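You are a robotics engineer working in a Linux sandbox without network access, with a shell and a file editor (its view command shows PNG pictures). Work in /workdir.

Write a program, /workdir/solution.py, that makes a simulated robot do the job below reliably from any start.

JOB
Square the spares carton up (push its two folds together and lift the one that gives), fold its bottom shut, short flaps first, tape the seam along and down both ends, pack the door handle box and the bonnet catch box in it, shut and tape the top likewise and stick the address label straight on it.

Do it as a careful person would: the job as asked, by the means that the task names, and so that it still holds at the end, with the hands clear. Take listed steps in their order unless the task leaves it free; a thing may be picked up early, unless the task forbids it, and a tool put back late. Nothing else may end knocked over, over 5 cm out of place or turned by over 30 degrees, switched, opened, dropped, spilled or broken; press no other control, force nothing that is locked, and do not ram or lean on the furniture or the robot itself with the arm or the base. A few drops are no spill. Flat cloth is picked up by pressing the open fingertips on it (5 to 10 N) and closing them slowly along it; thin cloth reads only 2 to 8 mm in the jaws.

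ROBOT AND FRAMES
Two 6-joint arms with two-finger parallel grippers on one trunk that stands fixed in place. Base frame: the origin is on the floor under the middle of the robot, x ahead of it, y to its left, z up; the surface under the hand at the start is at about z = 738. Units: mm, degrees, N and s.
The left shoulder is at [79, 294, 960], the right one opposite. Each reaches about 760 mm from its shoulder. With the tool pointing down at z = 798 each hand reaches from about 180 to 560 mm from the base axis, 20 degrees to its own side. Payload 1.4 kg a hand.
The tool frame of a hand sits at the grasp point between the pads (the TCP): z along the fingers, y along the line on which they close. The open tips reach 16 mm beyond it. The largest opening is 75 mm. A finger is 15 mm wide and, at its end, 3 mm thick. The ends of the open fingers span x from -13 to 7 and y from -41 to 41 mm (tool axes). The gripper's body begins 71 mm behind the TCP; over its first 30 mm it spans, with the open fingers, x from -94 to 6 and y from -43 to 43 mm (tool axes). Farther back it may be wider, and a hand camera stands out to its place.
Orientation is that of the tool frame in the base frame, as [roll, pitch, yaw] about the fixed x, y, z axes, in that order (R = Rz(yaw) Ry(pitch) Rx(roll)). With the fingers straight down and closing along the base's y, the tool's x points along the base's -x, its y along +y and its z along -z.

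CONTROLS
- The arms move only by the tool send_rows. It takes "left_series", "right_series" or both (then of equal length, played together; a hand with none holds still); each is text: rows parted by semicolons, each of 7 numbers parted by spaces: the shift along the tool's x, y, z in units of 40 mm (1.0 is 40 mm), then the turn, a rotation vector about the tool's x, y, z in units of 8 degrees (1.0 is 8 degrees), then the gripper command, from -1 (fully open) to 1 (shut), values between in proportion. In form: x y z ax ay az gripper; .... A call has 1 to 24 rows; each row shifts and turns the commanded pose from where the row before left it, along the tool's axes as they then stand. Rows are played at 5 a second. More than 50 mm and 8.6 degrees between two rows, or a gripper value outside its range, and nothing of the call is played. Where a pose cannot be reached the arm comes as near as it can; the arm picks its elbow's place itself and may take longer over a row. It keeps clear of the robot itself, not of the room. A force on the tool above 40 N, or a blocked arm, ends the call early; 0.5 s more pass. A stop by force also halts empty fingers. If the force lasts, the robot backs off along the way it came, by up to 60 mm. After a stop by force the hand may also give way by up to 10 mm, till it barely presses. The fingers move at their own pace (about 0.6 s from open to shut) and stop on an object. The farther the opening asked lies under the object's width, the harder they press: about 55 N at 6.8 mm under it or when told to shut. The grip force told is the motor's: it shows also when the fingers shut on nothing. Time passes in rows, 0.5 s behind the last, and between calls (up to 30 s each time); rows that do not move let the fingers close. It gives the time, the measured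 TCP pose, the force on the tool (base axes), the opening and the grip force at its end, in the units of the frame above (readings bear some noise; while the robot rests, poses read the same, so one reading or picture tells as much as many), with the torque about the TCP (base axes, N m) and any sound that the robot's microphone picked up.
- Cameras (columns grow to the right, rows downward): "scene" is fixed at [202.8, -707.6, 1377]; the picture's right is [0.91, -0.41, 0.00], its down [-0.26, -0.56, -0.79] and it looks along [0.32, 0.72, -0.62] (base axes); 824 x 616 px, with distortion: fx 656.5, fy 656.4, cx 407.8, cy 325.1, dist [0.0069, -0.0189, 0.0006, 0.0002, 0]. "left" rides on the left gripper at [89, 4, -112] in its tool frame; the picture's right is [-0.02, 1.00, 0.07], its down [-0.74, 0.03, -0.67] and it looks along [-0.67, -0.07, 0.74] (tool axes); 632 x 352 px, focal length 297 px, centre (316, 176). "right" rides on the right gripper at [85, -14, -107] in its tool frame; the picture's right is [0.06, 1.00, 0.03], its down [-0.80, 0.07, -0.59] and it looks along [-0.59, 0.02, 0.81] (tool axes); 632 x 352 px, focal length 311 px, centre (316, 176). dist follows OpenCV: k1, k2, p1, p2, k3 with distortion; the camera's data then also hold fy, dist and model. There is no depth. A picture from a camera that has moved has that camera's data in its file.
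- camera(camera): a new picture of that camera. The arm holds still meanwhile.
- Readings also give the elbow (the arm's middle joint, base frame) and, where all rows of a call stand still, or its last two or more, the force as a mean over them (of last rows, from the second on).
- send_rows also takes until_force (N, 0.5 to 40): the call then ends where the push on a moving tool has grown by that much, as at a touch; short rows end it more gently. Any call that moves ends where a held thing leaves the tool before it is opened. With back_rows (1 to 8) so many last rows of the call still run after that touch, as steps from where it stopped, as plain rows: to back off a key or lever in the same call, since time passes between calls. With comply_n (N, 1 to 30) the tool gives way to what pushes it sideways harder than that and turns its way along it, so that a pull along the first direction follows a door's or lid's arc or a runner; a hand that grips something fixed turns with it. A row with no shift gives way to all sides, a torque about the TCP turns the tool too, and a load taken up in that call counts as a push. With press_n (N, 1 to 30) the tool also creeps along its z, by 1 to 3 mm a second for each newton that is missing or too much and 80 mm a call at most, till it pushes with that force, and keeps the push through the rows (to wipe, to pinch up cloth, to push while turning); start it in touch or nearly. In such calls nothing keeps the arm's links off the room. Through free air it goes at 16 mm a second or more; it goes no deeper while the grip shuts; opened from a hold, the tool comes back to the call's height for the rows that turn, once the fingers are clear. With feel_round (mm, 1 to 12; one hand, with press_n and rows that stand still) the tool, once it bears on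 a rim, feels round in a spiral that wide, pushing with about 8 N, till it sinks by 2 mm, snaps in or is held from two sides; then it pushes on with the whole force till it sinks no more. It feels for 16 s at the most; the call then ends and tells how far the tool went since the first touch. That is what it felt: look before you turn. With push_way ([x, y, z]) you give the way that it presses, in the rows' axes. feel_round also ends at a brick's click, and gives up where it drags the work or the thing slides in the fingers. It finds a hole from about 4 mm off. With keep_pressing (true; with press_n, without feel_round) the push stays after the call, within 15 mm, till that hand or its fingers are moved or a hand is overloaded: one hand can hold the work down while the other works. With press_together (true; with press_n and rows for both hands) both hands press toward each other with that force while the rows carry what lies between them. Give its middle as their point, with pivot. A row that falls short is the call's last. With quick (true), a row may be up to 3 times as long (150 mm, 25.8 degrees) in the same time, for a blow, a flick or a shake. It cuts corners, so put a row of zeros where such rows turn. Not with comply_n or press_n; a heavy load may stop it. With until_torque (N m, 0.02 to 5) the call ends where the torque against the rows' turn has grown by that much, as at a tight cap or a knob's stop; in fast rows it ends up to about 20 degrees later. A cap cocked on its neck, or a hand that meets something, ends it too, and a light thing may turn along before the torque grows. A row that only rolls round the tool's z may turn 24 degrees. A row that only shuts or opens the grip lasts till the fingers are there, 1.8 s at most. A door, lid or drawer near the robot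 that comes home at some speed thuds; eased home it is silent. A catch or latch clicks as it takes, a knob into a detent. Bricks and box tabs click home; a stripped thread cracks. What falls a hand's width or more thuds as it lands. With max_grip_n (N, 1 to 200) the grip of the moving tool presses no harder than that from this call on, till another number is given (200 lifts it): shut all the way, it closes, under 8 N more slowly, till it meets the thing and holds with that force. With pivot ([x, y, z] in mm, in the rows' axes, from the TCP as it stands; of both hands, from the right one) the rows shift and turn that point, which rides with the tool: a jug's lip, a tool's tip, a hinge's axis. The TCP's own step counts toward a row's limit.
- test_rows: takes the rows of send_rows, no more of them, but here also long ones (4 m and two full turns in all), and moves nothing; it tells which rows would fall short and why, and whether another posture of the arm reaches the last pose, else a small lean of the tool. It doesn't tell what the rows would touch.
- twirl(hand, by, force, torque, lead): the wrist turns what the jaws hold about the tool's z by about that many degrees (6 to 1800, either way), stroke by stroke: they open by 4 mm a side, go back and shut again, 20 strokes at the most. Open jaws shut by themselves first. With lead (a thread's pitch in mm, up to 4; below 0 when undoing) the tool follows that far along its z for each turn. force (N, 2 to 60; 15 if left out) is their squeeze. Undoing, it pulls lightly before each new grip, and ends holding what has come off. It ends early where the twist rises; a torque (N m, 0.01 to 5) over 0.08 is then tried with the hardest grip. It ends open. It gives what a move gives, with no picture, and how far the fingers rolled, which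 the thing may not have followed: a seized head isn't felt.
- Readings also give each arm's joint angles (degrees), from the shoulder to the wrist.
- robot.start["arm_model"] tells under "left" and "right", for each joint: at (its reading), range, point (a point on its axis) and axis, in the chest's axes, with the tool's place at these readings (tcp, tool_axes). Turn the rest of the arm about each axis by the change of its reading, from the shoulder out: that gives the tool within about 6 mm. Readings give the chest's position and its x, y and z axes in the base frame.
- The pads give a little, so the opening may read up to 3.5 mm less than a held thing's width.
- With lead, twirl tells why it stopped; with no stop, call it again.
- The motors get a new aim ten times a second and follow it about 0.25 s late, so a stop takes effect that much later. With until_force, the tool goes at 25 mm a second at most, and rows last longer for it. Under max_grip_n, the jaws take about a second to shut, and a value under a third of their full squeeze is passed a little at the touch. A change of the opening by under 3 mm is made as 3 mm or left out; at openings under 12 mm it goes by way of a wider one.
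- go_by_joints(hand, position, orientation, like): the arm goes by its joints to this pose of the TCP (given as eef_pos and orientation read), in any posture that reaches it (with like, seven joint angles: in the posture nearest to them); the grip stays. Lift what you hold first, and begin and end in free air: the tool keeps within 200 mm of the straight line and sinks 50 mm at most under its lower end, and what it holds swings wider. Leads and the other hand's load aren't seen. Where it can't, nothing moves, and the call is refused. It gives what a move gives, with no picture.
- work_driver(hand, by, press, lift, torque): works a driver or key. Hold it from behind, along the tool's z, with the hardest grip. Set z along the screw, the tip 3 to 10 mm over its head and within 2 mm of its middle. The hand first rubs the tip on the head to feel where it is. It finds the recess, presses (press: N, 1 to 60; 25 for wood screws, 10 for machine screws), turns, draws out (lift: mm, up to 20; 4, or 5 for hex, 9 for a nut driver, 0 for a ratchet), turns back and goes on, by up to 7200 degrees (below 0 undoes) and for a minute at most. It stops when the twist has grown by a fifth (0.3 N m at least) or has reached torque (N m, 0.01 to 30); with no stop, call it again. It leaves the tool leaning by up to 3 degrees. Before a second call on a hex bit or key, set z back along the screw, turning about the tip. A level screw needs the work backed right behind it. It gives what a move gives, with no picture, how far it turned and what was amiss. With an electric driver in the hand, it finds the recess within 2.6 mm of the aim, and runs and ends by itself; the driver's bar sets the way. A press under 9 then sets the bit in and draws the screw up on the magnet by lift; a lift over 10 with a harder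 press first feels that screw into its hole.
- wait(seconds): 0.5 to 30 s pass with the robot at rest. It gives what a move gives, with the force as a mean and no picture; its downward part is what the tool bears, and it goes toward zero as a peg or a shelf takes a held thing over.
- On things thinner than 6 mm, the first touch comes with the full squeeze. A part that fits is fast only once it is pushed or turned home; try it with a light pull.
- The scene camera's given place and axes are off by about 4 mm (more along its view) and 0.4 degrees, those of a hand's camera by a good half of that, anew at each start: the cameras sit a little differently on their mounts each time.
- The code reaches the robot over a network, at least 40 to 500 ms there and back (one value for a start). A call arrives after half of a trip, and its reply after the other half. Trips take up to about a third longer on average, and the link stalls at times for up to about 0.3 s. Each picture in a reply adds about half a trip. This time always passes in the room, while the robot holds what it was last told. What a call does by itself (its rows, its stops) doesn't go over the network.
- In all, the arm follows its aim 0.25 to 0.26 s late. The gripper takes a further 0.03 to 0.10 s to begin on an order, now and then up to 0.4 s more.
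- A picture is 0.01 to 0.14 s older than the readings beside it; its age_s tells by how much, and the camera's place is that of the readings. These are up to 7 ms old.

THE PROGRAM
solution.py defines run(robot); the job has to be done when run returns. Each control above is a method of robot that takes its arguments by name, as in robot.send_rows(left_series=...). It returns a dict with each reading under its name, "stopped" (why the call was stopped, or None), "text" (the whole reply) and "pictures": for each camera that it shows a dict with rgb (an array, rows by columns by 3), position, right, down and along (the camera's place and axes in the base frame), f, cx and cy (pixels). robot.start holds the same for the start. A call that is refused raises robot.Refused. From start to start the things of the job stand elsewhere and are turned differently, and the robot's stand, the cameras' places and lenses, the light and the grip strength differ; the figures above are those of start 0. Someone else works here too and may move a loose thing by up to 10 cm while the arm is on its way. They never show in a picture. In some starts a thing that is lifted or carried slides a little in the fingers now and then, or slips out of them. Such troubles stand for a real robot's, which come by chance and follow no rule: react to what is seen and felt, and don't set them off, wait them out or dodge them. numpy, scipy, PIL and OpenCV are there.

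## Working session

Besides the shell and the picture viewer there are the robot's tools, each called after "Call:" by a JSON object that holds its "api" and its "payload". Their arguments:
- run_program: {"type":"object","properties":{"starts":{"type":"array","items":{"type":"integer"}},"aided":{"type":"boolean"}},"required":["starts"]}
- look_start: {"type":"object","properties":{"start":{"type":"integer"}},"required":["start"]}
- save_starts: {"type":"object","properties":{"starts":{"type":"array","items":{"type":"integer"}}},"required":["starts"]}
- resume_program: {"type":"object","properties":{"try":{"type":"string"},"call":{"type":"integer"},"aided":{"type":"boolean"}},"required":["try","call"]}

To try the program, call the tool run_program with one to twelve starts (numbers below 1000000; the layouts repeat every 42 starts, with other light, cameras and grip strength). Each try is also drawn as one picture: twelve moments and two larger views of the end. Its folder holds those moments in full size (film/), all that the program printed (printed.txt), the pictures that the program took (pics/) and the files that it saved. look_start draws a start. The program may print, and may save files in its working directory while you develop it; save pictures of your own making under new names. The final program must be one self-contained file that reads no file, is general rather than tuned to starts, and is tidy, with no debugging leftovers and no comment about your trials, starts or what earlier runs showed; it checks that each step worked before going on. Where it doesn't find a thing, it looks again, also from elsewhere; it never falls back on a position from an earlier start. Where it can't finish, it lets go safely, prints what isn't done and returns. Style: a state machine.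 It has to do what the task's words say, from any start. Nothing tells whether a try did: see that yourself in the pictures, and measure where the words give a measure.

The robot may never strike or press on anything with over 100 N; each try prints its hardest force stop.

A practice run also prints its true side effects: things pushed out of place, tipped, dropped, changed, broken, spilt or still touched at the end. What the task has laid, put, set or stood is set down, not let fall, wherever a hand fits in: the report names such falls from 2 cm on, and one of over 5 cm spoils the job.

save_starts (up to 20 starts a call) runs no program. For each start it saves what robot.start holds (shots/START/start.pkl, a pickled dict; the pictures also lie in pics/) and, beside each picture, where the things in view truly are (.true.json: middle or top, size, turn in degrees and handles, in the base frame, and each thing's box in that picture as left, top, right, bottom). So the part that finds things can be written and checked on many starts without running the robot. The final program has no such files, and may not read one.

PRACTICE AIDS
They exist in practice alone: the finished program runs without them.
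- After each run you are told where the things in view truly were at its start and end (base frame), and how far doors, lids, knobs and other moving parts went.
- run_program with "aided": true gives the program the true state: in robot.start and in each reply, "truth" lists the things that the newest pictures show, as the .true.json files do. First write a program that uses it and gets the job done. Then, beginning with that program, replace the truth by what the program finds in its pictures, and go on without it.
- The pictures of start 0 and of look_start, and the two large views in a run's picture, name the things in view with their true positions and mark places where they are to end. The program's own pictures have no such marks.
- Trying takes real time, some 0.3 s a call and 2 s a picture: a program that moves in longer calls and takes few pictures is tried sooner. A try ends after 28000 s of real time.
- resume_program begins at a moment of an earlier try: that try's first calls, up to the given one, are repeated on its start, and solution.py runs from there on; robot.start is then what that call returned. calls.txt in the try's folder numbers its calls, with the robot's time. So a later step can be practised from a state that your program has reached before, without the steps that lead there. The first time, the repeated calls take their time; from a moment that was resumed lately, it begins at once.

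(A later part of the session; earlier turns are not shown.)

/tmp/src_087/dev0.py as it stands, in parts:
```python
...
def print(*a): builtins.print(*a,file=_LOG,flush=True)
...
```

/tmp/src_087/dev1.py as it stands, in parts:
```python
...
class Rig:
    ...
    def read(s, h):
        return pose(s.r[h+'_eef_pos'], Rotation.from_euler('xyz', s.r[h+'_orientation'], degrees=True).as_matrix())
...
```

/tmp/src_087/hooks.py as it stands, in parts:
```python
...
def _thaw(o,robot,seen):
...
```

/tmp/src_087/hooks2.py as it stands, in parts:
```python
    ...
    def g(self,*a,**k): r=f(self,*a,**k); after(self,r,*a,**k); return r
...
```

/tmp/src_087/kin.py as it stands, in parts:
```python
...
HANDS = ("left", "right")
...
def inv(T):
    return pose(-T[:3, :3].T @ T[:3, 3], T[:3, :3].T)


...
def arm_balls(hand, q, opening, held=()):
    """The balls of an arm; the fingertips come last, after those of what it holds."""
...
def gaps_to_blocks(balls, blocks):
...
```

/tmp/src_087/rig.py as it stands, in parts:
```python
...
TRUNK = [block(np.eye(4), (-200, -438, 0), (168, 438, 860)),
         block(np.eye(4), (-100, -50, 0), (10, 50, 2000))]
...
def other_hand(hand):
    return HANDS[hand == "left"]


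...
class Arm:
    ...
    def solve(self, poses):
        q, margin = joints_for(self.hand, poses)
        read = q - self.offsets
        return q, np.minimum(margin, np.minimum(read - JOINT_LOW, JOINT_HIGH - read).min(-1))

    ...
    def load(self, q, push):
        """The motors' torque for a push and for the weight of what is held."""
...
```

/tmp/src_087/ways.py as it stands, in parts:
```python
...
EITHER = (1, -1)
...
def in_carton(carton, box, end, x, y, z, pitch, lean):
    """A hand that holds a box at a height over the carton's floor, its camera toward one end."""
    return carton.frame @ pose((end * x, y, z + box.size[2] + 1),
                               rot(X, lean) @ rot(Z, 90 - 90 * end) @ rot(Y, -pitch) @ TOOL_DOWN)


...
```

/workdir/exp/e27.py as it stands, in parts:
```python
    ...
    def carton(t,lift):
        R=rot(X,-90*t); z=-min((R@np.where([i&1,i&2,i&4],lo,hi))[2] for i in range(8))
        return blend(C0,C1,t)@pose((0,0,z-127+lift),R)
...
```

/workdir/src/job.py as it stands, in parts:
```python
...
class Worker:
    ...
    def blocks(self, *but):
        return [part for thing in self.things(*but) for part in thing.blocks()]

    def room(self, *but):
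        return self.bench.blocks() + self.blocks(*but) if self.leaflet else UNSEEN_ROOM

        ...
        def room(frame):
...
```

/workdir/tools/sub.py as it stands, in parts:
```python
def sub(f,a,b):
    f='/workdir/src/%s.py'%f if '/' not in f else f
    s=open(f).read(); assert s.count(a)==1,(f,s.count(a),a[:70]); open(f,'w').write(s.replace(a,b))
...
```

```bash
cd /workdir; sed -n '/^def in_carton/,/^PACKING/p' src/ways.py; grep -n "^LINK_BALLS" -A12 src/kin.py; grep -c "forearm leant" runs/08[57]*/out.txt | grep -v ":0"; cat > /tmp/a.py <<'EOF'
exec(open('/workdir/tools/snap.py').read())
for d in sorted(glob.glob('/workdir/runs/08[57]*')):
    L=pickle.load(open(d+'/log.pkl','rb')); S=L['snaps']; n=0
    for nm,kw,r in L['calls']:
        if 'leant on' in (r.get('text') or '') and n<1:
            k=max(i for i,s in enumerate(S) if s[1]<=r['clock']); J=_thaw(S[k][2],None,{}); n+=1
            h='right' if 'right forearm' in r['text'] else 'left'
            A=J.arms[h]; A.read(r); J.arms[other_hand(h)].read(r); q=A.read_joints+A.offsets
            b=arm_balls(h,q,40); g=np.array([gaps_to_blocks(b,[k]) for k in J.carton.blocks()])[:,:-12]; i,j=np.unravel_index(g.argmin(),g.shape)
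            g2=gaps_to_blocks(b,J.room(J.carton)+TRUNK)[1:-12]
            T=inv(J.carton.frame)@A.place
            print(d[-3:],S[k][0],h,'carton gap %.0f panel %d ball %d'%(g.min(),i,j),'room %.0f ball %d'%(g2.min(),g2.argmin()+1),'tcp',T[:3,3].round(),'z',T[:3,2].round(2),'x',T[:3,0].round(2),q.round())
EOF
python3 /tmp/a.py
```

```text
def in_carton(carton, box, end, x, y, z, pitch, lean):
    """A hand that holds a box at a height over the carton's floor, its camera toward one end."""
    return carton.frame @ pose((end * x, y, z + box.size[2] + 1),
                               rot(X, lean) @ rot(Z, 90 - 90 * end) @ rot(Y, -pitch) @ TOOL_DOWN)


def packing_way(carton, box, first, end, pitch, lean):
    """A box goes down the middle of the carton and then aside, the hand leaning clear of the
    wall: the first box to the far side, the second to the near one."""
    at = partial(in_carton, carton, box, end)
    aside, last = (63 - box.girth / 2, 19) if first else (box.girth / 2 - 53, -9)
    return [at(-10, 0, 212, pitch, lean), at(-10, 0, 150, 0.7 * pitch, 0.7 * lean),
            at(-6, 0, 95, 3 + 0.3 * pitch, 0.3 * lean), at(10, 0.25 * aside, 62, 8, 0.3 * last),
            at(12, 0.75 * aside, 33, 6, 0.7 * last), at(12, aside, 0.42 * abs(last), 6, last)]


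def sweeping_way(carton, box, end, pitch, lean):
    """Shut fingers go down by the near wall and sweep a box that has fallen in to the far side."""
    at = partial(in_carton, carton, box, end)
    down = packing_way(carton, box, False, end, pitch, lean)[:4]
    return down + [at(12, -46, 36, 6, -20), at(12, -50, 9, 6, -23), at(12, -15, 10, 6, -7),
                   (at(12, 66 - box.girth, 10, 6, 9), 1.2 * carton.frame[:3, 1])] + down[::-1]


PACKING = (EITHER, (0, 16, 32), (-15, 0, 15, 25))
178:LINK_BALLS = {
179-    1: [(0, 0, 0, 55), (0, 0, 100, 40), (0, 0, 180, 40)],
180-    2: [(0, 0, 0, 50), (40, 0, 30, 30), (60, 0, 55, 40), (120, 0, 60, 32), (180, 0, 60, 32)],
181-    3: [(0, 0, 0, 44), (50, 0, -30, 30), (72, 0, -74, 40)],
182-    6: [(-44, 0, -166, 42), (-44, 0, -130, 38), (-68, 20, -90, 27), (-68, -20, -90, 27),
183-        (-20, 20, -90, 27), (-20, -20, -90, 27), (20, 0, -115, 14), (55, 0, -115, 14),
184-        (92, 0, -118, 24)]}
185-FINGER_BALLS = np.array([(-82, 2, -54, 13), (-52, 2, -48, 14), (-8, 2, -48, 15), (-28, 2, -30, 13),
186-                         (-6, 2, -12, 11), (-3, 1, 10, 5)])
187-
188-
189-def arm_balls(hand, q, opening, held=()):
190-    """The balls of an arm; the fingertips come last, after those of what it holds."""
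runs/085_start183/out.txt:1
runs/085_start189/out.txt:1
runs/085_start194/out.txt:2
runs/085_start204/out.txt:1
runs/087_start217/out.txt:2
runs/087_start222/out.txt:1
runs/087_start239/out.txt:2
runs/087_start243/out.txt:2
runs/087_start246/out.txt:3
183 pack left carton gap -12 panel 6 ball 19 room 92 ball 15 tcp [ 10. -24.  31.] z [ 0.1 -0.1 -1. ] x [-1.  -0.  -0.1] [-51.  65.  53.  56.  -8.  -2.]
189 pack right carton gap -13 panel 3 ball 10 room 108 ball 15 tcp [ 15. -20.  47.] z [ 0.1 -0.1 -1. ] x [-1.  -0.  -0.1] [  6.  31. 116.  40.  -8.  80.]
194 pack right carton gap -12 panel 3 ball 10 room 110 ball 15 tcp [ 13. -19.  49.] z [ 0.1 -0.1 -1. ] x [-1.  -0.  -0.1] [23. 41. 98. 49. -5. 97.]
204 pack right carton gap -13 panel 3 ball 10 room 108 ball 15 tcp [ 16. -21.  47.] z [ 0.1 -0.1 -1. ] x [-1.  -0.  -0.1] [ 4. 40. 99. 47. -7. 81.]
217 pack right carton gap -14 panel 3 ball 10 room 106 ball 15 tcp [ 14. -21.  45.] z [ 0.1 -0.1 -1. ] x [-1.  -0.  -0.1] [ 5. 39. 99. 47. -8. 81.]
222 pack right carton gap -11 panel 3 ball 10 room 104 ball 19 tcp [ 14. -22.  44.] z [ 0.1 -0.1 -1. ] x [-1.  -0.  -0.1] [  8.  28. 119.  37. -10.  59.]
239 pack right carton gap -14 panel 3 ball 10 room 107 ball 15 tcp [ 16. -17.  45.] z [ 0.1 -0.1 -1. ] x [-1.  -0.  -0.1] [ 18.  33. 110.  43.  -6.  93.]
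243 pack right carton gap -12 panel 3 ball 10 room 108 ball 15 tcp [ 16. -21.  47.] z [ 0.1 -0.1 -1. ] x [-1.  -0.  -0.1] [  4.  29. 116.  41.  -8.  80.]
246 pack right carton gap -12 panel 3 ball 10 room 107 ball 15 tcp [ 15. -14.  45.] z [ 0.1 -0.1 -1. ] x [-1.  -0.  -0.1] [  5.  30. 117.  38.  -7.  81.]
```

```bash
cd /workdir && cat > /tmp/a.py <<'EOF'
exec(open('/workdir/tools/snap.py').read())
for d in sorted(glob.glob('/workdir/runs/087*')):
    L=pickle.load(open(d+'/log.pkl','rb')); S=L['snaps']
    ks=[k for k,s in enumerate(S[:-1]) if s[0]=='pack' and S[k+1][0]=='check_pack']
    if len(ks)<2: continue
    J=_thaw(S[ks[-1]][2],None,{}); box=J.waiting[0]; out=[]
    for h in HANDS:
        for end in EITHER:
            row=[]
            for last in (-9,-5,-2):
                T=in_carton(J.carton,box,end,12,box.girth/2-53,.42*abs(last),6,last); q,m=J.arms[h].solve(T)
                row.append(gaps_to_blocks(arm_balls(h,q,40),J.carton.blocks())[:11].min())
            out.append('%s%+d m%3d %s'%(h[0],end,m,np.round(row).astype(int)))
    print(d[-3:],'leant' if 'forearm leant' in open(d+'/out.txt').read() else '     ',' | '.join(out))
EOF
python3 /tmp/a.py
```

```text
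211       l+1 m-38 [12 11  9] | l-1 m-48 [17 30 33] | r+1 m 29 [-19 -11  -4] | r-1 m 35 [-19 -10  -3]
213       l+1 m-109 [28 20 13] | l-1 m-51 [23 32 25] | r+1 m 32 [-19 -13  -7] | r-1 m 35 [-19 -13  -7]
215       l+1 m 34 [-7 -5 -5] | l-1 m-39 [ 6 20 30] | r+1 m  5 [-26 -15  -7] | r-1 m 52 [-17  -7   1]
217 leant l+1 m-142 [ 9  2 -4] | l-1 m-85 [ 7 13  9] | r+1 m 37 [-23 -15  -7] | r-1 m 27 [-25 -16  -8]
222 leant l+1 m-106 [36 32 24] | l-1 m-50 [30 18 10] | r+1 m 49 [-12  -1   3] | r-1 m  9 [-20 -11  -3]
224       l+1 m 28 [-9 -6 -5] | l-1 m-29 [ 3 16 26] | r+1 m  2 [-19  -7   2] | r-1 m 51 [-9  0  1]
231       l+1 m-115 [29 21 14] | l-1 m-56 [33 31 23] | r+1 m 38 [-18 -10  -2] | r-1 m 30 [-19 -11  -4]
233       l+1 m 34 [-5 -3 -3] | l-1 m-40 [14 28 38] | r+1 m 10 [-21  -9  -1] | r-1 m 53 [-13  -1   3]
239 leant l+1 m-45 [15 12 10] | l-1 m-42 [14 27 36] | r+1 m 24 [-24 -14  -6] | r-1 m 44 [-20 -10  -2]
243 leant l+1 m-119 [24 15  9] | l-1 m-59 [34 26 19] | r+1 m 36 [-19  -9   0] | r-1 m 31 [-21 -10  -2]
246 leant l+1 m-111 [24 16  9] | l-1 m-52 [37 27 19] | r+1 m 37 [-20  -9  -1] | r-1 m 32 [-21 -10  -2]
```

```bash
cd /workdir && python3 - <<'EOF'
exec(open('/workdir/tools/sub.py').read())
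sub('ways','(box.girth / 2 - 53, -9)','(box.girth / 2 - 53, -4)')
EOF
grep -n "53, -4" src/ways.py | cut -c1-120; python3 mk.py m=20
```

```text
203:    aside, last = (63 - box.girth / 2, 19) if first else (box.girth / 2 - 53, -4)
```

Call:
{"api": "run_program", "payload": {"starts": [252,254,256,258,260,261,263,265,267,268,269,270], "aided": true}}

```text
start 252: the program ran to its end; ended at 2366 s after 1244 calls; force stops 0; side effects: none; picture: runs/090_start252/film.png
truly, at the start (base frame, mm): spares carton middle [431.0, -83.0, 740.0], turned -82.0 degrees; door handle box middle [444.0, 151.0, 756.0], turned 150.0 degrees; spares carton inside top [387.0, -89.0, 817.0], turned -82.0 degrees; bonnet catch box middle [332.0, 216.0, 757.0], turned -171.0 degrees; address label middle [599.0, 128.0, 813.0], turned -85.0 degrees; spares carton left bottom flap middle [343.0, -64.0, 746.0], turned to 0.0 degrees (shut 90.0, open 0.0); spares carton front bottom flap middle [343.0, -95.0, 740.0], turned to 0.0 degrees (shut 90.0, open 0.0); spares carton left wall middle [427.0, -53.0, 746.0], turned to 2.0 degrees (shut 90.0, open 0.0); spares carton back bottom flap middle [363.0, -243.0, 749.0], turned to 0.0 degrees (shut 90.0, open 0.0); spares carton right bottom flap middle [371.0, -272.0, 742.0], turned to -0.0 degrees (shut 90.0, open 0.0); spares carton back wall middle [451.0, -231.0, 749.0], turned to 178.0 degrees (shut 90.0, open 0.0); spares carton left top flap middle [511.0, -41.0, 746.0], turned to 0.0 degrees (shut 90.0, open 0.0); spares carton front top flap middle [519.0, -71.0, 740.0], turned to 0.0 degrees (shut 90.0, open 0.0); spares carton right wall middle [456.0, -261.0, 742.0], turned to 2.0 degrees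 (shut 90.0, open 0.0); spares carton back top flap middle [539.0, -219.0, 749.0], turned to 0.0 degrees (shut 90.0, open 0.0); label feeder middle [625.0, 130.0, 776.0], turned -85.0 degrees
truly, at the end (base frame, mm): spares carton middle [474.0, -65.0, 790.0], turned -48.0 degrees; address label middle [441.0, -95.0, 843.0], turned -140.0 degrees; spares carton back top flap middle [393.0, -147.0, 841.0], turned to 90.2 degrees (shut 90.0, open 0.0); spares carton back wall middle [364.0, -173.0, 791.0], turned to 92.5 degrees (shut 90.0, open 0.0); spares carton right top flap middle [464.0, -171.0, 837.0], turned to 90.0 degrees (shut 90.0, open 0.0); spares carton left top flap middle [374.0, -67.0, 837.0], turned to 90.0 degrees (shut 90.0, open 0.0); spares carton left wall middle [347.0, -40.0, 791.0], turned to 87.5 degrees (shut 90.0, open 0.0); spares carton front top flap middle [446.0, -91.0, 841.0], turned to 90.3 degrees (shut 90.0, open 0.0); spares carton right wall middle [491.0, -198.0, 790.0], turned to 87.5 degrees (shut 90.0, open 0.0)
truly, parts that move: spares carton left bottom flap turns from 90 (shut) to 0 (open) degrees: 0 at the start, -15.4 to 149.2 on the way, 89.7 at the end; spares carton front bottom flap turns from 90 (shut) to 0 (open) degrees: 0 at the start, -14.9 to 90.3 on the way, 90 at the end; spares carton left wall turns from 90 (shut) to 0 (open) degrees: 2 at the start, 2 to 135 on the way, 87.5 at the end; spares carton back bottom flap turns from 90 (shut) to 0 (open) degrees: 0 at the start, -18.4 to 90.3 on the way, 90 at the end; spares carton right bottom flap turns from 90 (shut) to 0 (open) degrees: -0 at the start, -0.8 to 144.6 on the way, 89.7 at the end; spares carton back wall turns from 90 (shut) to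 0 (open) degrees: 178 at the start, 45 to 178 on the way, 92.5 at the end; spares carton left top flap turns from 90 (shut) to 0 (open) degrees: 0 at the start, -15.8 to 149 on the way, 90 at the end; spares carton front top flap turns from 90 (shut) to 0 (open) degrees: 0 at the start, -2.3 to 90.3 on the way, 90.3 at the end

start 254: the program ran to its end; ended at 1987 s after 926 calls; force stops 0; side effects: none; picture: runs/090_start254/film.png
truly, at the start (base frame, mm): spares carton middle [488.0, -129.0, 747.0], turned -116.0 degrees; door handle box middle [420.0, 116.0, 763.0], turned -123.0 degrees; spares carton inside top [448.0, -109.0, 824.0], turned -116.0 degrees; bonnet catch box middle [358.0, 243.0, 764.0], turned -147.0 degrees; address label middle [522.0, 197.0, 820.0], turned -101.0 degrees; spares carton front bottom flap middle [408.0, -90.0, 747.0], turned to 0.0 degrees (shut 90.0, open 0.0); spares carton left bottom flap middle [425.0, -65.0, 753.0], turned to 0.0 degrees (shut 90.0, open 0.0); spares carton back bottom flap middle [342.0, -225.0, 756.0], turned to 0.0 degrees (shut 90.0, open 0.0); spares carton right bottom flap middle [333.0, -254.0, 750.0], turned to -0.0 degrees (shut 90.0, open 0.0); spares carton left wall middle [501.0, -102.0, 753.0], turned to 2.0 degrees (shut 90.0, open 0.0); spares carton back wall middle [422.0, -264.0, 756.0], turned to 178.0 degrees (shut 90.0, open 0.0); spares carton right wall middle [409.0, -291.0, 750.0], turned to 2.0 degrees (shut 90.0, open 0.0); label feeder middle [548.0, 192.0, 783.0], turned -101.0 degrees; spares carton left top flap middle [577.0, -139.0, 753.0], turned to 0.0 degrees (shut 90.0, open 0.0); spares carton front top flap middle [568.0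, -168.0, 747.0], turned to 0.0 degrees (shut 90.0, open 0.0); spares carton back top flap middle [502.0, -303.0, 756.0], turned to 0.0 degrees (shut 90.0, open 0.0)
truly, at the end (base frame, mm): spares carton middle [458.0, -41.0, 798.0], turned -44.0 degrees; address label middle [430.0, -74.0, 850.0], turned -132.0 degrees; spares carton back top flap middle [382.0, -128.0, 848.0], turned to 90.2 degrees (shut 90.0, open 0.0); spares carton back wall middle [355.0, -155.0, 798.0], turned to 92.2 degrees (shut 90.0, open 0.0); spares carton right top flap middle [455.0, -147.0, 844.0], turned to 90.0 degrees (shut 90.0, open 0.0); spares carton left top flap middle [358.0, -50.0, 844.0], turned to 91.3 degrees (shut 90.0, open 0.0); spares carton left wall middle [330.0, -24.0, 798.0], turned to 87.8 degrees (shut 90.0, open 0.0); spares carton front top flap middle [432.0, -69.0, 848.0], turned to 90.3 degrees (shut 90.0, open 0.0); spares carton right wall middle [483.0, -173.0, 798.0], turned to 87.8 degrees (shut 90.0, open 0.0)
truly, parts that move: spares carton front bottom flap turns from 90 (shut) to 0 (open) degrees: 0 at the start, -14.7 to 90.3 on the way, 90 at the end; spares carton left bottom flap turns from 90 (shut) to 0 (open) degrees: 0 at the start, -14.9 to 150.4 on the way, 89.7 at the end; spares carton back bottom flap turns from 90 (shut) to 0 (open) degrees: 0 at the start, -16.5 to 90.3 on the way, 90 at the end; spares carton right bottom flap turns from 90 (shut) to 0 (open) degrees: -0 at the start, -0 to 144.4 on the way, 89.7 at the end; spares carton left wall turns from 90 (shut) to 0 (open) degrees: 2 at the start, 2 to 135 on the way, 87.8 at the end; spares carton back wall turns from 90 (shut) to 0 (open) degrees: 178 at the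 start, 45 to 178 on the way, 92.2 at the end; spares carton right wall turns from 90 (shut) to 0 (open) degrees: 2 at the start, 2 to 135 on the way, 87.8 at the end; spares carton left top flap turns from 90 (shut) to 0 (open) degrees: 0 at the start, -14 to 151 on the way, 91.3 at the end

start 256: the program ran to its end; ended at 2011 s after 1016 calls; force stops 0; side effects: none; picture: runs/090_start256/film.png
truly, at the start (base frame, mm): spares carton middle [392.0, -265.0, 735.0], turned -12.0 degrees; door handle box middle [471.0, -19.0, 752.0], turned -176.0 degrees; spares carton inside top [383.0, -308.0, 812.0], turned -12.0 degrees; bonnet catch box middle [599.0, 89.0, 753.0], turned -165.0 degrees; address label middle [611.0, -66.0, 809.0], turned -96.0 degrees; spares carton left wall middle [363.0, -258.0, 742.0], turned to 2.0 degrees (shut 90.0, open 0.0); spares carton left bottom flap middle [344.0, -341.0, 742.0], turned to 0.0 degrees (shut 90.0, open 0.0); spares carton front bottom flap middle [373.0, -351.0, 735.0], turned to 0.0 degrees (shut 90.0, open 0.0); spares carton left top flap middle [381.0, -175.0, 742.0], turned to 0.0 degrees (shut 90.0, open 0.0); spares carton front top flap middle [411.0, -178.0, 735.0], turned to 0.0 degrees (shut 90.0, open 0.0); spares carton back wall middle [539.0, -297.0, 744.0], turned to 178.0 degrees (shut 90.0, open 0.0); spares carton back bottom flap middle [519.0, -384.0, 744.0], turned to 0.0 degrees (shut 90.0, open 0.0); spares carton back top flap middle [558.0, -210.0, 744.0], turned to 0.0 degrees (shut 90.0, open 0.0)
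truly, at the end (base frame, mm): spares carton middle [463.0, -175.0, 786.0], turned -43.0 degrees; address label middle [435.0, -211.0, 839.0], turned -136.0 degrees; spares carton back top flap middle [389.0, -263.0, 836.0], turned to 90.2 degrees (shut 90.0, open 0.0); spares carton left top flap middle [364.0, -185.0, 833.0], turned to 90.0 degrees (shut 90.0, open 0.0); spares carton back wall middle [363.0, -291.0, 786.0], turned to 92.5 degrees (shut 90.0, open 0.0); spares carton front top flap middle [437.0, -203.0, 836.0], turned to 90.3 degrees (shut 90.0, open 0.0); spares carton left wall middle [335.0, -160.0, 786.0], turned to 87.5 degrees (shut 90.0, open 0.0); spares carton right top flap middle [463.0, -281.0, 833.0], turned to 90.0 degrees (shut 90.0, open 0.0); spares carton right wall middle [492.0, -306.0, 786.0], turned to 87.5 degrees (shut 90.0, open 0.0)
truly, parts that move: spares carton left wall turns from 90 (shut) to 0 (open) degrees: 2 at the start, 2 to 135 on the way, 87.5 at the end; spares carton left bottom flap turns from 90 (shut) to 0 (open) degrees: 0 at the start, -15.5 to 147.7 on the way, 89.7 at the end; spares carton front bottom flap turns from 90 (shut) to 0 (open) degrees: 0 at the start, -13.3 to 90.3 on the way, 90 at the end; spares carton left top flap turns from 90 (shut) to 0 (open) degrees: 0 at the start, -15.9 to 136.6 on the way, 90 at the end; spares carton front top flap turns from 90 (shut) to 0 (open) degrees: 0 at the start, -18.5 to 90.3 on the way, 90.3 at the end; spares carton back wall turns from 90 (shut) to 0 (open) degrees: 178 at the start, 45 to 178 on the way, 92.5 at the end; spares carton back bottom flap turns from 90 (shut) to 0 (open) degrees: 0 at the start, -17.3 to 90.3 on the way, 90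 at the end; spares carton back top flap turns from 90 (shut) to 0 (open) degrees: 0 at the start, -9.1 to 90.3 on the way, 90.2 at the end

start 258: the program ran to its end; ended at 1880 s after 978 calls; force stops 0; side effects: none; picture: runs/090_start258/film.png
truly, at the start (base frame, mm): door handle box middle [485.0, 40.0, 755.0], turned 103.0 degrees; spares carton inside top [461.0, -149.0, 815.0], turned -117.0 degrees; bonnet catch box middle [436.0, 181.0, 756.0], turned -165.0 degrees; address label middle [593.0, 119.0, 812.0], turned -71.0 degrees; spares carton front bottom flap middle [421.0, -128.0, 738.0], turned to 0.0 degrees (shut 90.0, open 0.0); spares carton back bottom flap middle [353.0, -262.0, 747.0], turned to 0.0 degrees (shut 90.0, open 0.0); spares carton left bottom flap middle [438.0, -103.0, 745.0], turned to 0.0 degrees (shut 90.0, open 0.0); spares carton right bottom flap middle [342.0, -290.0, 741.0], turned to -0.0 degrees (shut 90.0, open 0.0); spares carton left wall middle [514.0, -142.0, 745.0], turned to 2.0 degrees (shut 90.0, open 0.0); spares carton back wall middle [432.0, -302.0, 747.0], turned to 178.0 degrees (shut 90.0, open 0.0); spares carton right wall middle [418.0, -329.0, 741.0], turned to 2.0 degrees (shut 90.0, open 0.0); spares carton left top flap middle [590.0, -181.0, 745.0], turned to 0.0 degrees (shut 90.0, open 0.0); spares carton front top flap middle [579.0, -210.0, 738.0], turned to 0.0 degrees (shut 90.0, open 0.0); spares carton back top flap middle [511.0, -343.0, 747.0], turned to 0.0 degrees (shut 90.0, open 0.0); spares carton right top flap middle [493.0, -368.0, 741.0], turned to -0.0 degrees (shut 90.0, open 0.0); label feeder middle [618.0, 127.0, 774.0], turned -71.0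 degrees
truly, at the end (base frame, mm): spares carton middle [516.0, -67.0, 789.0], turned -58.0 degrees; address label middle [481.0, -92.0, 842.0], turned -151.0 degrees; spares carton back top flap middle [421.0, -133.0, 839.0], turned to 90.2 degrees (shut 90.0, open 0.0); spares carton back wall middle [388.0, -153.0, 789.0], turned to 92.4 degrees (shut 90.0, open 0.0); spares carton right top flap middle [487.0, -169.0, 836.0], turned to 89.9 degrees (shut 90.0, open 0.0); spares carton left top flap middle [417.0, -51.0, 836.0], turned to 89.9 degrees (shut 90.0, open 0.0); spares carton front top flap middle [484.0, -87.0, 840.0], turned to 90.1 degrees (shut 90.0, open 0.0); spares carton right wall middle [508.0, -201.0, 789.0], turned to 87.6 degrees (shut 90.0, open 0.0); spares carton left wall middle [396.0, -19.0, 789.0], turned to 87.6 degrees (shut 90.0, open 0.0)
truly, parts that move: spares carton front bottom flap turns from 90 (shut) to 0 (open) degrees: 0 at the start, -13.6 to 90.3 on the way, 90 at the end; spares carton back bottom flap turns from 90 (shut) to 0 (open) degrees: 0 at the start, -18 to 90.3 on the way, 90 at the end; spares carton left bottom flap turns from 90 (shut) to 0 (open) degrees: 0 at the start, -15.3 to 148.4 on the way, 89.7 at the end; spares carton right bottom flap turns from 90 (shut) to 0 (open) degrees: -0 at the start, -0.1 to 144.3 on the way, 89.7 at the end; spares carton left wall turns from 90 (shut) to 0 (open) degrees: 2 at the start, 2 to 135 on the way, 87.6 at the end; spares carton back wall turns from 90 (shut) to 0 (open) degrees: 178 at the start, 45 to 178 on the way, 92.4 at the end; spares carton right wall turns from 90 (shut) to 0 (open) degrees: 2 at the start, 2 to 135 on the way, 87.6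 at the end; spares carton left top flap turns from 90 (shut) to 0 (open) degrees: 0 at the start, -14.9 to 134.9 on the way, 89.9 at the end

start 260: the program ran to its end; ended at 1989 s after 925 calls; force stops 0; side effects: none; picture: runs/090_start260/film.png
truly, at the start (base frame, mm): spares carton middle [382.0, -57.0, 733.0], turned -81.0 degrees; door handle box middle [348.0, 180.0, 748.0], turned 104.0 degrees; spares carton inside top [338.0, -64.0, 809.0], turned -81.0 degrees; bonnet catch box middle [240.0, 270.0, 749.0], turned -123.0 degrees; address label middle [522.0, 176.0, 806.0], turned -69.0 degrees; spares carton left bottom flap middle [293.0, -41.0, 739.0], turned to 0.0 degrees (shut 90.0, open 0.0); spares carton front bottom flap middle [294.0, -71.0, 733.0], turned to 0.0 degrees (shut 90.0, open 0.0); spares carton left wall middle [377.0, -27.0, 739.0], turned to 2.0 degrees (shut 90.0, open 0.0); spares carton back bottom flap middle [317.0, -219.0, 742.0], turned to 0.0 degrees (shut 90.0, open 0.0); spares carton right bottom flap middle [326.0, -248.0, 735.0], turned to -0.0 degrees (shut 90.0, open 0.0); spares carton back wall middle [405.0, -205.0, 742.0], turned to 178.0 degrees (shut 90.0, open 0.0); label feeder middle [546.0, 185.0, 768.0], turned -69.0 degrees; spares carton right wall middle [410.0, -235.0, 735.0], turned to 2.0 degrees (shut 90.0, open 0.0); spares carton left top flap middle [461.0, -14.0, 739.0], turned to 0.0 degrees (shut 90.0, open 0.0); spares carton front top flap middle [469.0, -43.0, 733.0], turned to 0.0 degrees (shut 90.0, open 0.0); spares carton back top flap middle [493.0, -191.0, 742.0], turned to 0.0 degrees (shut 90.0, open 0.0)
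truly, at the end (base frame, mm): spares carton middle [481.0, -36.0, 783.0], turned -45.0 degrees; address label middle [455.0, -66.0, 836.0], turned -137.0 degrees; spares carton back top flap middle [404.0, -122.0, 834.0], turned to 90.2 degrees (shut 90.0, open 0.0); spares carton back wall middle [377.0, -149.0, 783.0], turned to 92.2 degrees (shut 90.0, open 0.0); spares carton right top flap middle [477.0, -142.0, 830.0], turned to 89.9 degrees (shut 90.0, open 0.0); spares carton left top flap middle [381.0, -44.0, 830.0], turned to 89.9 degrees (shut 90.0, open 0.0); spares carton left wall middle [353.0, -18.0, 783.0], turned to 87.8 degrees (shut 90.0, open 0.0); spares carton front top flap middle [454.0, -63.0, 834.0], turned to 90.1 degrees (shut 90.0, open 0.0); spares carton right wall middle [505.0, -168.0, 783.0], turned to 87.8 degrees (shut 90.0, open 0.0); blue tape gun middle [491.0, -427.0, 760.0], turned -31.0 degrees
truly, parts that move: spares carton left bottom flap turns from 90 (shut) to 0 (open) degrees: 0 at the start, -15.2 to 148.6 on the way, 89.7 at the end; spares carton front bottom flap turns from 90 (shut) to 0 (open) degrees: 0 at the start, -16.9 to 90.3 on the way, 90 at the end; spares carton left wall turns from 90 (shut) to 0 (open) degrees: 2 at the start, 2 to 135 on the way, 87.8 at the end; spares carton back bottom flap turns from 90 (shut) to 0 (open) degrees: 0 at the start, -19.4 to 90.3 on the way, 90 at the end; spares carton right bottom flap turns from 90 (shut) to 0 (open) degrees: -0 at the start, -0.4 to 144.8 on the way, 89.7 at the end; spares carton back wall turns from 90 (shut) to 0 (open) degrees: 178 at the start, 45 to 178 on the way, 92.2 at the end; spares carton right wall turns from 90 (shut) to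 0 (open) degrees: 2 at the start, 2 to 135 on the way, 87.8 at the end; spares carton left top flap turns from 90 (shut) to 0 (open) degrees: 0 at the start, -15.3 to 149.1 on the way, 89.9 at the end

start 261: the program ran to its end; ended at 1776 s after 904 calls; force stops 0; side effects: none; picture: runs/090_start261/film.png
truly, at the start (base frame, mm): spares carton middle [434.0, -2.0, 744.0], turned -66.0 degrees; door handle box middle [412.0, 299.0, 760.0], turned 9.0 degrees; spares carton inside top [393.0, -20.0, 821.0], turned -66.0 degrees; bonnet catch box middle [356.0, 184.0, 761.0], turned -30.0 degrees; address label middle [608.0, 197.0, 817.0], turned -72.0 degrees; spares carton front bottom flap middle [352.0, -38.0, 744.0], turned to 0.0 degrees (shut 90.0, open 0.0); spares carton left bottom flap middle [344.0, -9.0, 751.0], turned to 0.0 degrees (shut 90.0, open 0.0); spares carton back bottom flap middle [413.0, -175.0, 753.0], turned to 0.0 degrees (shut 90.0, open 0.0); spares carton left wall middle [422.0, 25.0, 751.0], turned to 2.0 degrees (shut 90.0, open 0.0); spares carton right bottom flap middle [428.0, -201.0, 747.0], turned to -0.0 degrees (shut 90.0, open 0.0); spares carton back wall middle [494.0, -140.0, 753.0], turned to 178.0 degrees (shut 90.0, open 0.0); spares carton right wall middle [506.0, -167.0, 747.0], turned to 2.0 degrees (shut 90.0, open 0.0); spares carton left top flap middle [500.0, 59.0, 751.0], turned to 0.0 degrees (shut 90.0, open 0.0); spares carton front top flap middle [515.0, 33.0, 744.0], turned to 0.0 degrees (shut 90.0, open 0.0); spares carton back top flap middle [575.0, -104.0, 753.0], turned to 0.0 degrees (shut 90.0, open 0.0); spares carton right top flap middle [584.0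, -133.0, 747.0], turned to -0.0 degrees (shut 90.0, open 0.0)
truly, at the end (base frame, mm): spares carton middle [465.0, -42.0, 795.0], turned -44.0 degrees; address label middle [434.0, -78.0, 847.0], turned -135.0 degrees; spares carton back top flap middle [389.0, -130.0, 845.0], turned to 90.2 degrees (shut 90.0, open 0.0); spares carton back wall middle [363.0, -157.0, 795.0], turned to 92.6 degrees (shut 90.0, open 0.0); spares carton right top flap middle [462.0, -149.0, 842.0], turned to 89.9 degrees (shut 90.0, open 0.0); spares carton left top flap middle [365.0, -51.0, 842.0], turned to 89.9 degrees (shut 90.0, open 0.0); spares carton left wall middle [337.0, -25.0, 795.0], turned to 87.4 degrees (shut 90.0, open 0.0); spares carton front top flap middle [438.0, -70.0, 845.0], turned to 90.2 degrees (shut 90.0, open 0.0); spares carton back bottom flap middle [389.0, -130.0, 744.0], turned to 90.0 degrees (shut 90.0, open 0.0); spares carton right wall middle [490.0, -174.0, 795.0], turned to 87.4 degrees (shut 90.0, open 0.0)
truly, parts that move: spares carton front bottom flap turns from 90 (shut) to 0 (open) degrees: 0 at the start, -14.4 to 90.3 on the way, 90 at the end; spares carton left bottom flap turns from 90 (shut) to 0 (open) degrees: 0 at the start, -16 to 148.8 on the way, 89.7 at the end; spares carton back bottom flap turns from 90 (shut) to 0 (open) degrees: 0 at the start, -20.1 to 90.3 on the way, 90 at the end; spares carton left wall turns from 90 (shut) to 0 (open) degrees: 2 at the start, 2 to 135 on the way, 87.4 at the end; spares carton right bottom flap turns from 90 (shut) to 0 (open) degrees: -0 at the start, -0 to 144.1 on the way, 89.7 at the end; spares carton back wall turns from 90 (shut) to 0 (open) degrees: 178 at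 the start, 45 to 178 on the way, 92.6 at the end; spares carton right wall turns from 90 (shut) to 0 (open) degrees: 2 at the start, 2 to 135 on the way, 87.4 at the end; spares carton left top flap turns from 90 (shut) to 0 (open) degrees: 0 at the start, -15.4 to 149.2 on the way, 89.9 at the end

start 263: the program ran to its end; ended at 1843 s after 932 calls; force stops 0; side effects: none; picture: runs/090_start263/film.png
truly, at the start (base frame, mm): spares carton middle [512.0, -81.0, 738.0], turned -85.0 degrees; door handle box middle [367.0, 89.0, 754.0], turned 142.0 degrees; spares carton inside top [467.0, -85.0, 814.0], turned -85.0 degrees; bonnet catch box middle [349.0, 217.0, 755.0], turned 108.0 degrees; address label middle [494.0, 187.0, 811.0], turned -101.0 degrees; label feeder middle [519.0, 182.0, 773.0], turned -101.0 degrees; spares carton left bottom flap middle [424.0, -58.0, 744.0], turned to 0.0 degrees (shut 90.0, open 0.0); spares carton front bottom flap middle [423.0, -89.0, 738.0], turned to 0.0 degrees (shut 90.0, open 0.0); spares carton left wall middle [509.0, -51.0, 744.0], turned to 2.0 degrees (shut 90.0, open 0.0); spares carton back bottom flap middle [436.0, -238.0, 747.0], turned to 0.0 degrees (shut 90.0, open 0.0); spares carton right bottom flap middle [442.0, -268.0, 740.0], turned to -0.0 degrees (shut 90.0, open 0.0); spares carton left top flap middle [594.0, -44.0, 744.0], turned to 0.0 degrees (shut 90.0, open 0.0); spares carton back wall middle [524.0, -230.0, 747.0], turned to 178.0 degrees (shut 90.0, open 0.0); spares carton front top flap middle [600.0, -73.0, 738.0], turned to 0.0 degrees (shut 90.0, open 0.0); spares carton right wall middle [527.0, -261.0, 740.0], turned to 2.0 degrees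 (shut 90.0, open 0.0)
truly, at the end (base frame, mm): spares carton middle [470.0, -51.0, 788.0], turned -45.0 degrees; address label middle [442.0, -82.0, 841.0], turned -135.0 degrees; spares carton back top flap middle [392.0, -136.0, 839.0], turned to 90.2 degrees (shut 90.0, open 0.0); spares carton back wall middle [365.0, -163.0, 788.0], turned to 92.1 degrees (shut 90.0, open 0.0); spares carton right top flap middle [465.0, -156.0, 835.0], turned to 89.9 degrees (shut 90.0, open 0.0); spares carton left top flap middle [370.0, -58.0, 835.0], turned to 89.9 degrees (shut 90.0, open 0.0); spares carton left wall middle [342.0, -31.0, 788.0], turned to 87.9 degrees (shut 90.0, open 0.0); spares carton front top flap middle [443.0, -78.0, 839.0], turned to 89.9 degrees (shut 90.0, open 0.0); spares carton back bottom flap middle [392.0, -136.0, 738.0], turned to 90.0 degrees (shut 90.0, open 0.0); spares carton right wall middle [493.0, -183.0, 788.0], turned to 87.9 degrees (shut 90.0, open 0.0)
truly, parts that move: spares carton left bottom flap turns from 90 (shut) to 0 (open) degrees: 0 at the start, -15.4 to 148.7 on the way, 89.7 at the end; spares carton front bottom flap turns from 90 (shut) to 0 (open) degrees: 0 at the start, -13.8 to 90.3 on the way, 90 at the end; spares carton left wall turns from 90 (shut) to 0 (open) degrees: 2 at the start, 2 to 135 on the way, 87.9 at the end; spares carton back bottom flap turns from 90 (shut) to 0 (open) degrees: 0 at the start, -17.3 to 90.3 on the way, 90 at the end; spares carton right bottom flap turns from 90 (shut) to 0 (open) degrees: -0 at the start, -0.1 to 145.1 on the way, 89.7 at the end; spares carton left top flap turns from 90 (shut) to 0 (open) degrees: 0 at the start, -15.4 to 149.6 on the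 way, 89.9 at the end; spares carton back wall turns from 90 (shut) to 0 (open) degrees: 178 at the start, 45 to 178 on the way, 92.1 at the end; spares carton front top flap turns from 90 (shut) to 0 (open) degrees: 0 at the start, 0 to 90.3 on the way, 89.9 at the end

start 265: the program ran to its end; ended at 1810 s after 934 calls; force stops 0; side effects: none; picture: runs/090_start265/film.png
truly, at the start (base frame, mm): spares carton middle [394.0, -155.0, 740.0], turned -100.0 degrees; door handle box middle [347.0, 103.0, 755.0], turned -130.0 degrees; spares carton inside top [350.0, -148.0, 817.0], turned -100.0 degrees; bonnet catch box middle [358.0, 258.0, 756.0], turned 29.0 degrees; address label middle [545.0, 205.0, 814.0], turned -101.0 degrees; spares carton left bottom flap middle [316.0, -111.0, 747.0], turned to 0.0 degrees (shut 90.0, open 0.0); spares carton front bottom flap middle [307.0, -140.0, 740.0], turned to 0.0 degrees (shut 90.0, open 0.0); spares carton left wall middle [399.0, -126.0, 747.0], turned to 2.0 degrees (shut 90.0, open 0.0); spares carton left top flap middle [483.0, -140.0, 747.0], turned to 0.0 degrees (shut 90.0, open 0.0); spares carton back bottom flap middle [281.0, -288.0, 749.0], turned to 0.0 degrees (shut 90.0, open 0.0); spares carton front top flap middle [482.0, -171.0, 740.0], turned to 0.0 degrees (shut 90.0, open 0.0); spares carton back wall middle [368.0, -303.0, 749.0], turned to 178.0 degrees (shut 90.0, open 0.0); spares carton right bottom flap middle [280.0, -318.0, 743.0], turned to -0.0 degrees (shut 90.0, open 0.0); spares carton right wall middle [363.0, -333.0, 743.0], turned to 2.0 degrees (shut 90.0, open 0.0); spares carton back top flap middle [456.0, -318.0, 749.0], turned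 to 0.0 degrees (shut 90.0, open 0.0); spares carton right top flap middle [447.0, -347.0, 743.0], turned to -0.0 degrees (shut 90.0, open 0.0)
truly, at the end (base frame, mm): spares carton middle [475.0, -49.0, 791.0], turned -46.0 degrees; address label middle [443.0, -80.0, 844.0], turned -136.0 degrees; spares carton back top flap middle [397.0, -133.0, 841.0], turned to 90.2 degrees (shut 90.0, open 0.0); spares carton back wall middle [369.0, -160.0, 791.0], turned to 92.6 degrees (shut 90.0, open 0.0); spares carton right top flap middle [469.0, -155.0, 838.0], turned to 89.9 degrees (shut 90.0, open 0.0); spares carton left top flap middle [375.0, -54.0, 838.0], turned to 89.9 degrees (shut 90.0, open 0.0); spares carton left wall middle [348.0, -27.0, 791.0], turned to 87.4 degrees (shut 90.0, open 0.0); spares carton front top flap middle [448.0, -75.0, 842.0], turned to 89.9 degrees (shut 90.0, open 0.0); spares carton right wall middle [496.0, -181.0, 791.0], turned to 87.4 degrees (shut 90.0, open 0.0)
truly, parts that move: spares carton left bottom flap turns from 90 (shut) to 0 (open) degrees: 0 at the start, -15.2 to 148.4 on the way, 89.7 at the end; spares carton front bottom flap turns from 90 (shut) to 0 (open) degrees: 0 at the start, -15.1 to 90.3 on the way, 90 at the end; spares carton left wall turns from 90 (shut) to 0 (open) degrees: 2 at the start, 2 to 135 on the way, 87.4 at the end; spares carton left top flap turns from 90 (shut) to 0 (open) degrees: 0 at the start, -15.8 to 139.5 on the way, 89.9 at the end; spares carton back bottom flap turns from 90 (shut) to 0 (open) degrees: 0 at the start, -17.5 to 90.3 on the way, 90 at the end; spares carton front top flap turns from 90 (shut) to 0 (open) degrees: 0 at the start, -19.3 to 90.3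 on the way, 89.9 at the end; spares carton back wall turns from 90 (shut) to 0 (open) degrees: 178 at the start, 45 to 178 on the way, 92.6 at the end; spares carton right bottom flap turns from 90 (shut) to 0 (open) degrees: -0 at the start, -0.1 to 144.9 on the way, 89.7 at the end

start 267: the program ran to its end; ended at 2204 s after 1019 calls; force stops 0; side effects: none; picture: runs/090_start267/film.png
truly, at the start (base frame, mm): spares carton middle [352.0, -223.0, 740.0], turned -49.0 degrees; door handle box middle [286.0, 11.0, 756.0], turned 59.0 degrees; spares carton inside top [318.0, -252.0, 817.0], turned -49.0 degrees; bonnet catch box middle [400.0, 125.0, 757.0], turned -49.0 degrees; address label middle [547.0, 11.0, 814.0], turned -60.0 degrees; spares carton left wall middle [332.0, -200.0, 747.0], turned to 2.0 degrees (shut 90.0, open 0.0); spares carton left bottom flap middle [268.0, -256.0, 747.0], turned to 0.0 degrees (shut 90.0, open 0.0); spares carton front bottom flap middle [285.0, -281.0, 740.0], turned to 0.0 degrees (shut 90.0, open 0.0); spares carton left top flap middle [396.0, -144.0, 747.0], turned to 0.0 degrees (shut 90.0, open 0.0); spares carton front top flap middle [419.0, -164.0, 740.0], turned to 0.0 degrees (shut 90.0, open 0.0); spares carton back wall middle [450.0, -336.0, 749.0], turned to 178.0 degrees (shut 90.0, open 0.0); spares carton back bottom flap middle [383.0, -394.0, 749.0], turned to 0.0 degrees (shut 90.0, open 0.0); spares carton back top flap middle [517.0, -277.0, 749.0], turned to 0.0 degrees (shut 90.0, open 0.0); spares carton right bottom flap middle [406.0, -414.0, 743.0], turned to -0.0 degrees (shut 90.0, open 0.0); label feeder middle [570.0, 24.0, 776.0], turned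 -60.0 degrees; blue tape gun middle [474.0, -550.0, 768.0], turned 40.0 degrees
truly, at the end (base frame, mm): spares carton middle [512.0, -185.0, 791.0], turned -58.0 degrees; address label middle [480.0, -211.0, 844.0], turned -153.0 degrees; spares carton back top flap middle [418.0, -252.0, 842.0], turned to 90.2 degrees (shut 90.0, open 0.0); spares carton back wall middle [386.0, -273.0, 791.0], turned to 92.5 degrees (shut 90.0, open 0.0); spares carton left top flap middle [413.0, -170.0, 838.0], turned to 89.9 degrees (shut 90.0, open 0.0); spares carton right top flap middle [485.0, -288.0, 838.0], turned to 89.9 degrees (shut 90.0, open 0.0); spares carton front top flap middle [480.0, -206.0, 842.0], turned to 90.2 degrees (shut 90.0, open 0.0); spares carton left wall middle [392.0, -139.0, 791.0], turned to 87.5 degrees (shut 90.0, open 0.0); spares carton back bottom flap middle [418.0, -252.0, 740.0], turned to 90.0 degrees (shut 90.0, open 0.0); spares carton right wall middle [506.0, -319.0, 791.0], turned to 87.5 degrees (shut 90.0, open 0.0)
truly, parts that move: spares carton left wall turns from 90 (shut) to 0 (open) degrees: 2 at the start, 2 to 135 on the way, 87.5 at the end; spares carton left bottom flap turns from 90 (shut) to 0 (open) degrees: 0 at the start, -15.3 to 148.9 on the way, 89.7 at the end; spares carton front bottom flap turns from 90 (shut) to 0 (open) degrees: 0 at the start, -15.3 to 90.3 on the way, 90 at the end; spares carton left top flap turns from 90 (shut) to 0 (open) degrees: 0 at the start, -15.6 to 149 on the way, 89.9 at the end; spares carton front top flap turns from 90 (shut) to 0 (open) degrees: 0 at the start, -17.7 to 90.3 on the way, 90.2 at the end; spares carton back wall turns from 90 (shut) to 0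 (open) degrees: 178 at the start, 45 to 178 on the way, 92.5 at the end; spares carton back bottom flap turns from 90 (shut) to 0 (open) degrees: 0 at the start, -18.7 to 90.3 on the way, 90 at the end; spares carton back top flap turns from 90 (shut) to 0 (open) degrees: 0 at the start, -8.9 to 90.3 on the way, 90.2 at the end

start 268: the program ran to its end; ended at 1891 s after 947 calls; force stops 0; side effects: none; picture: runs/090_start268/film.png
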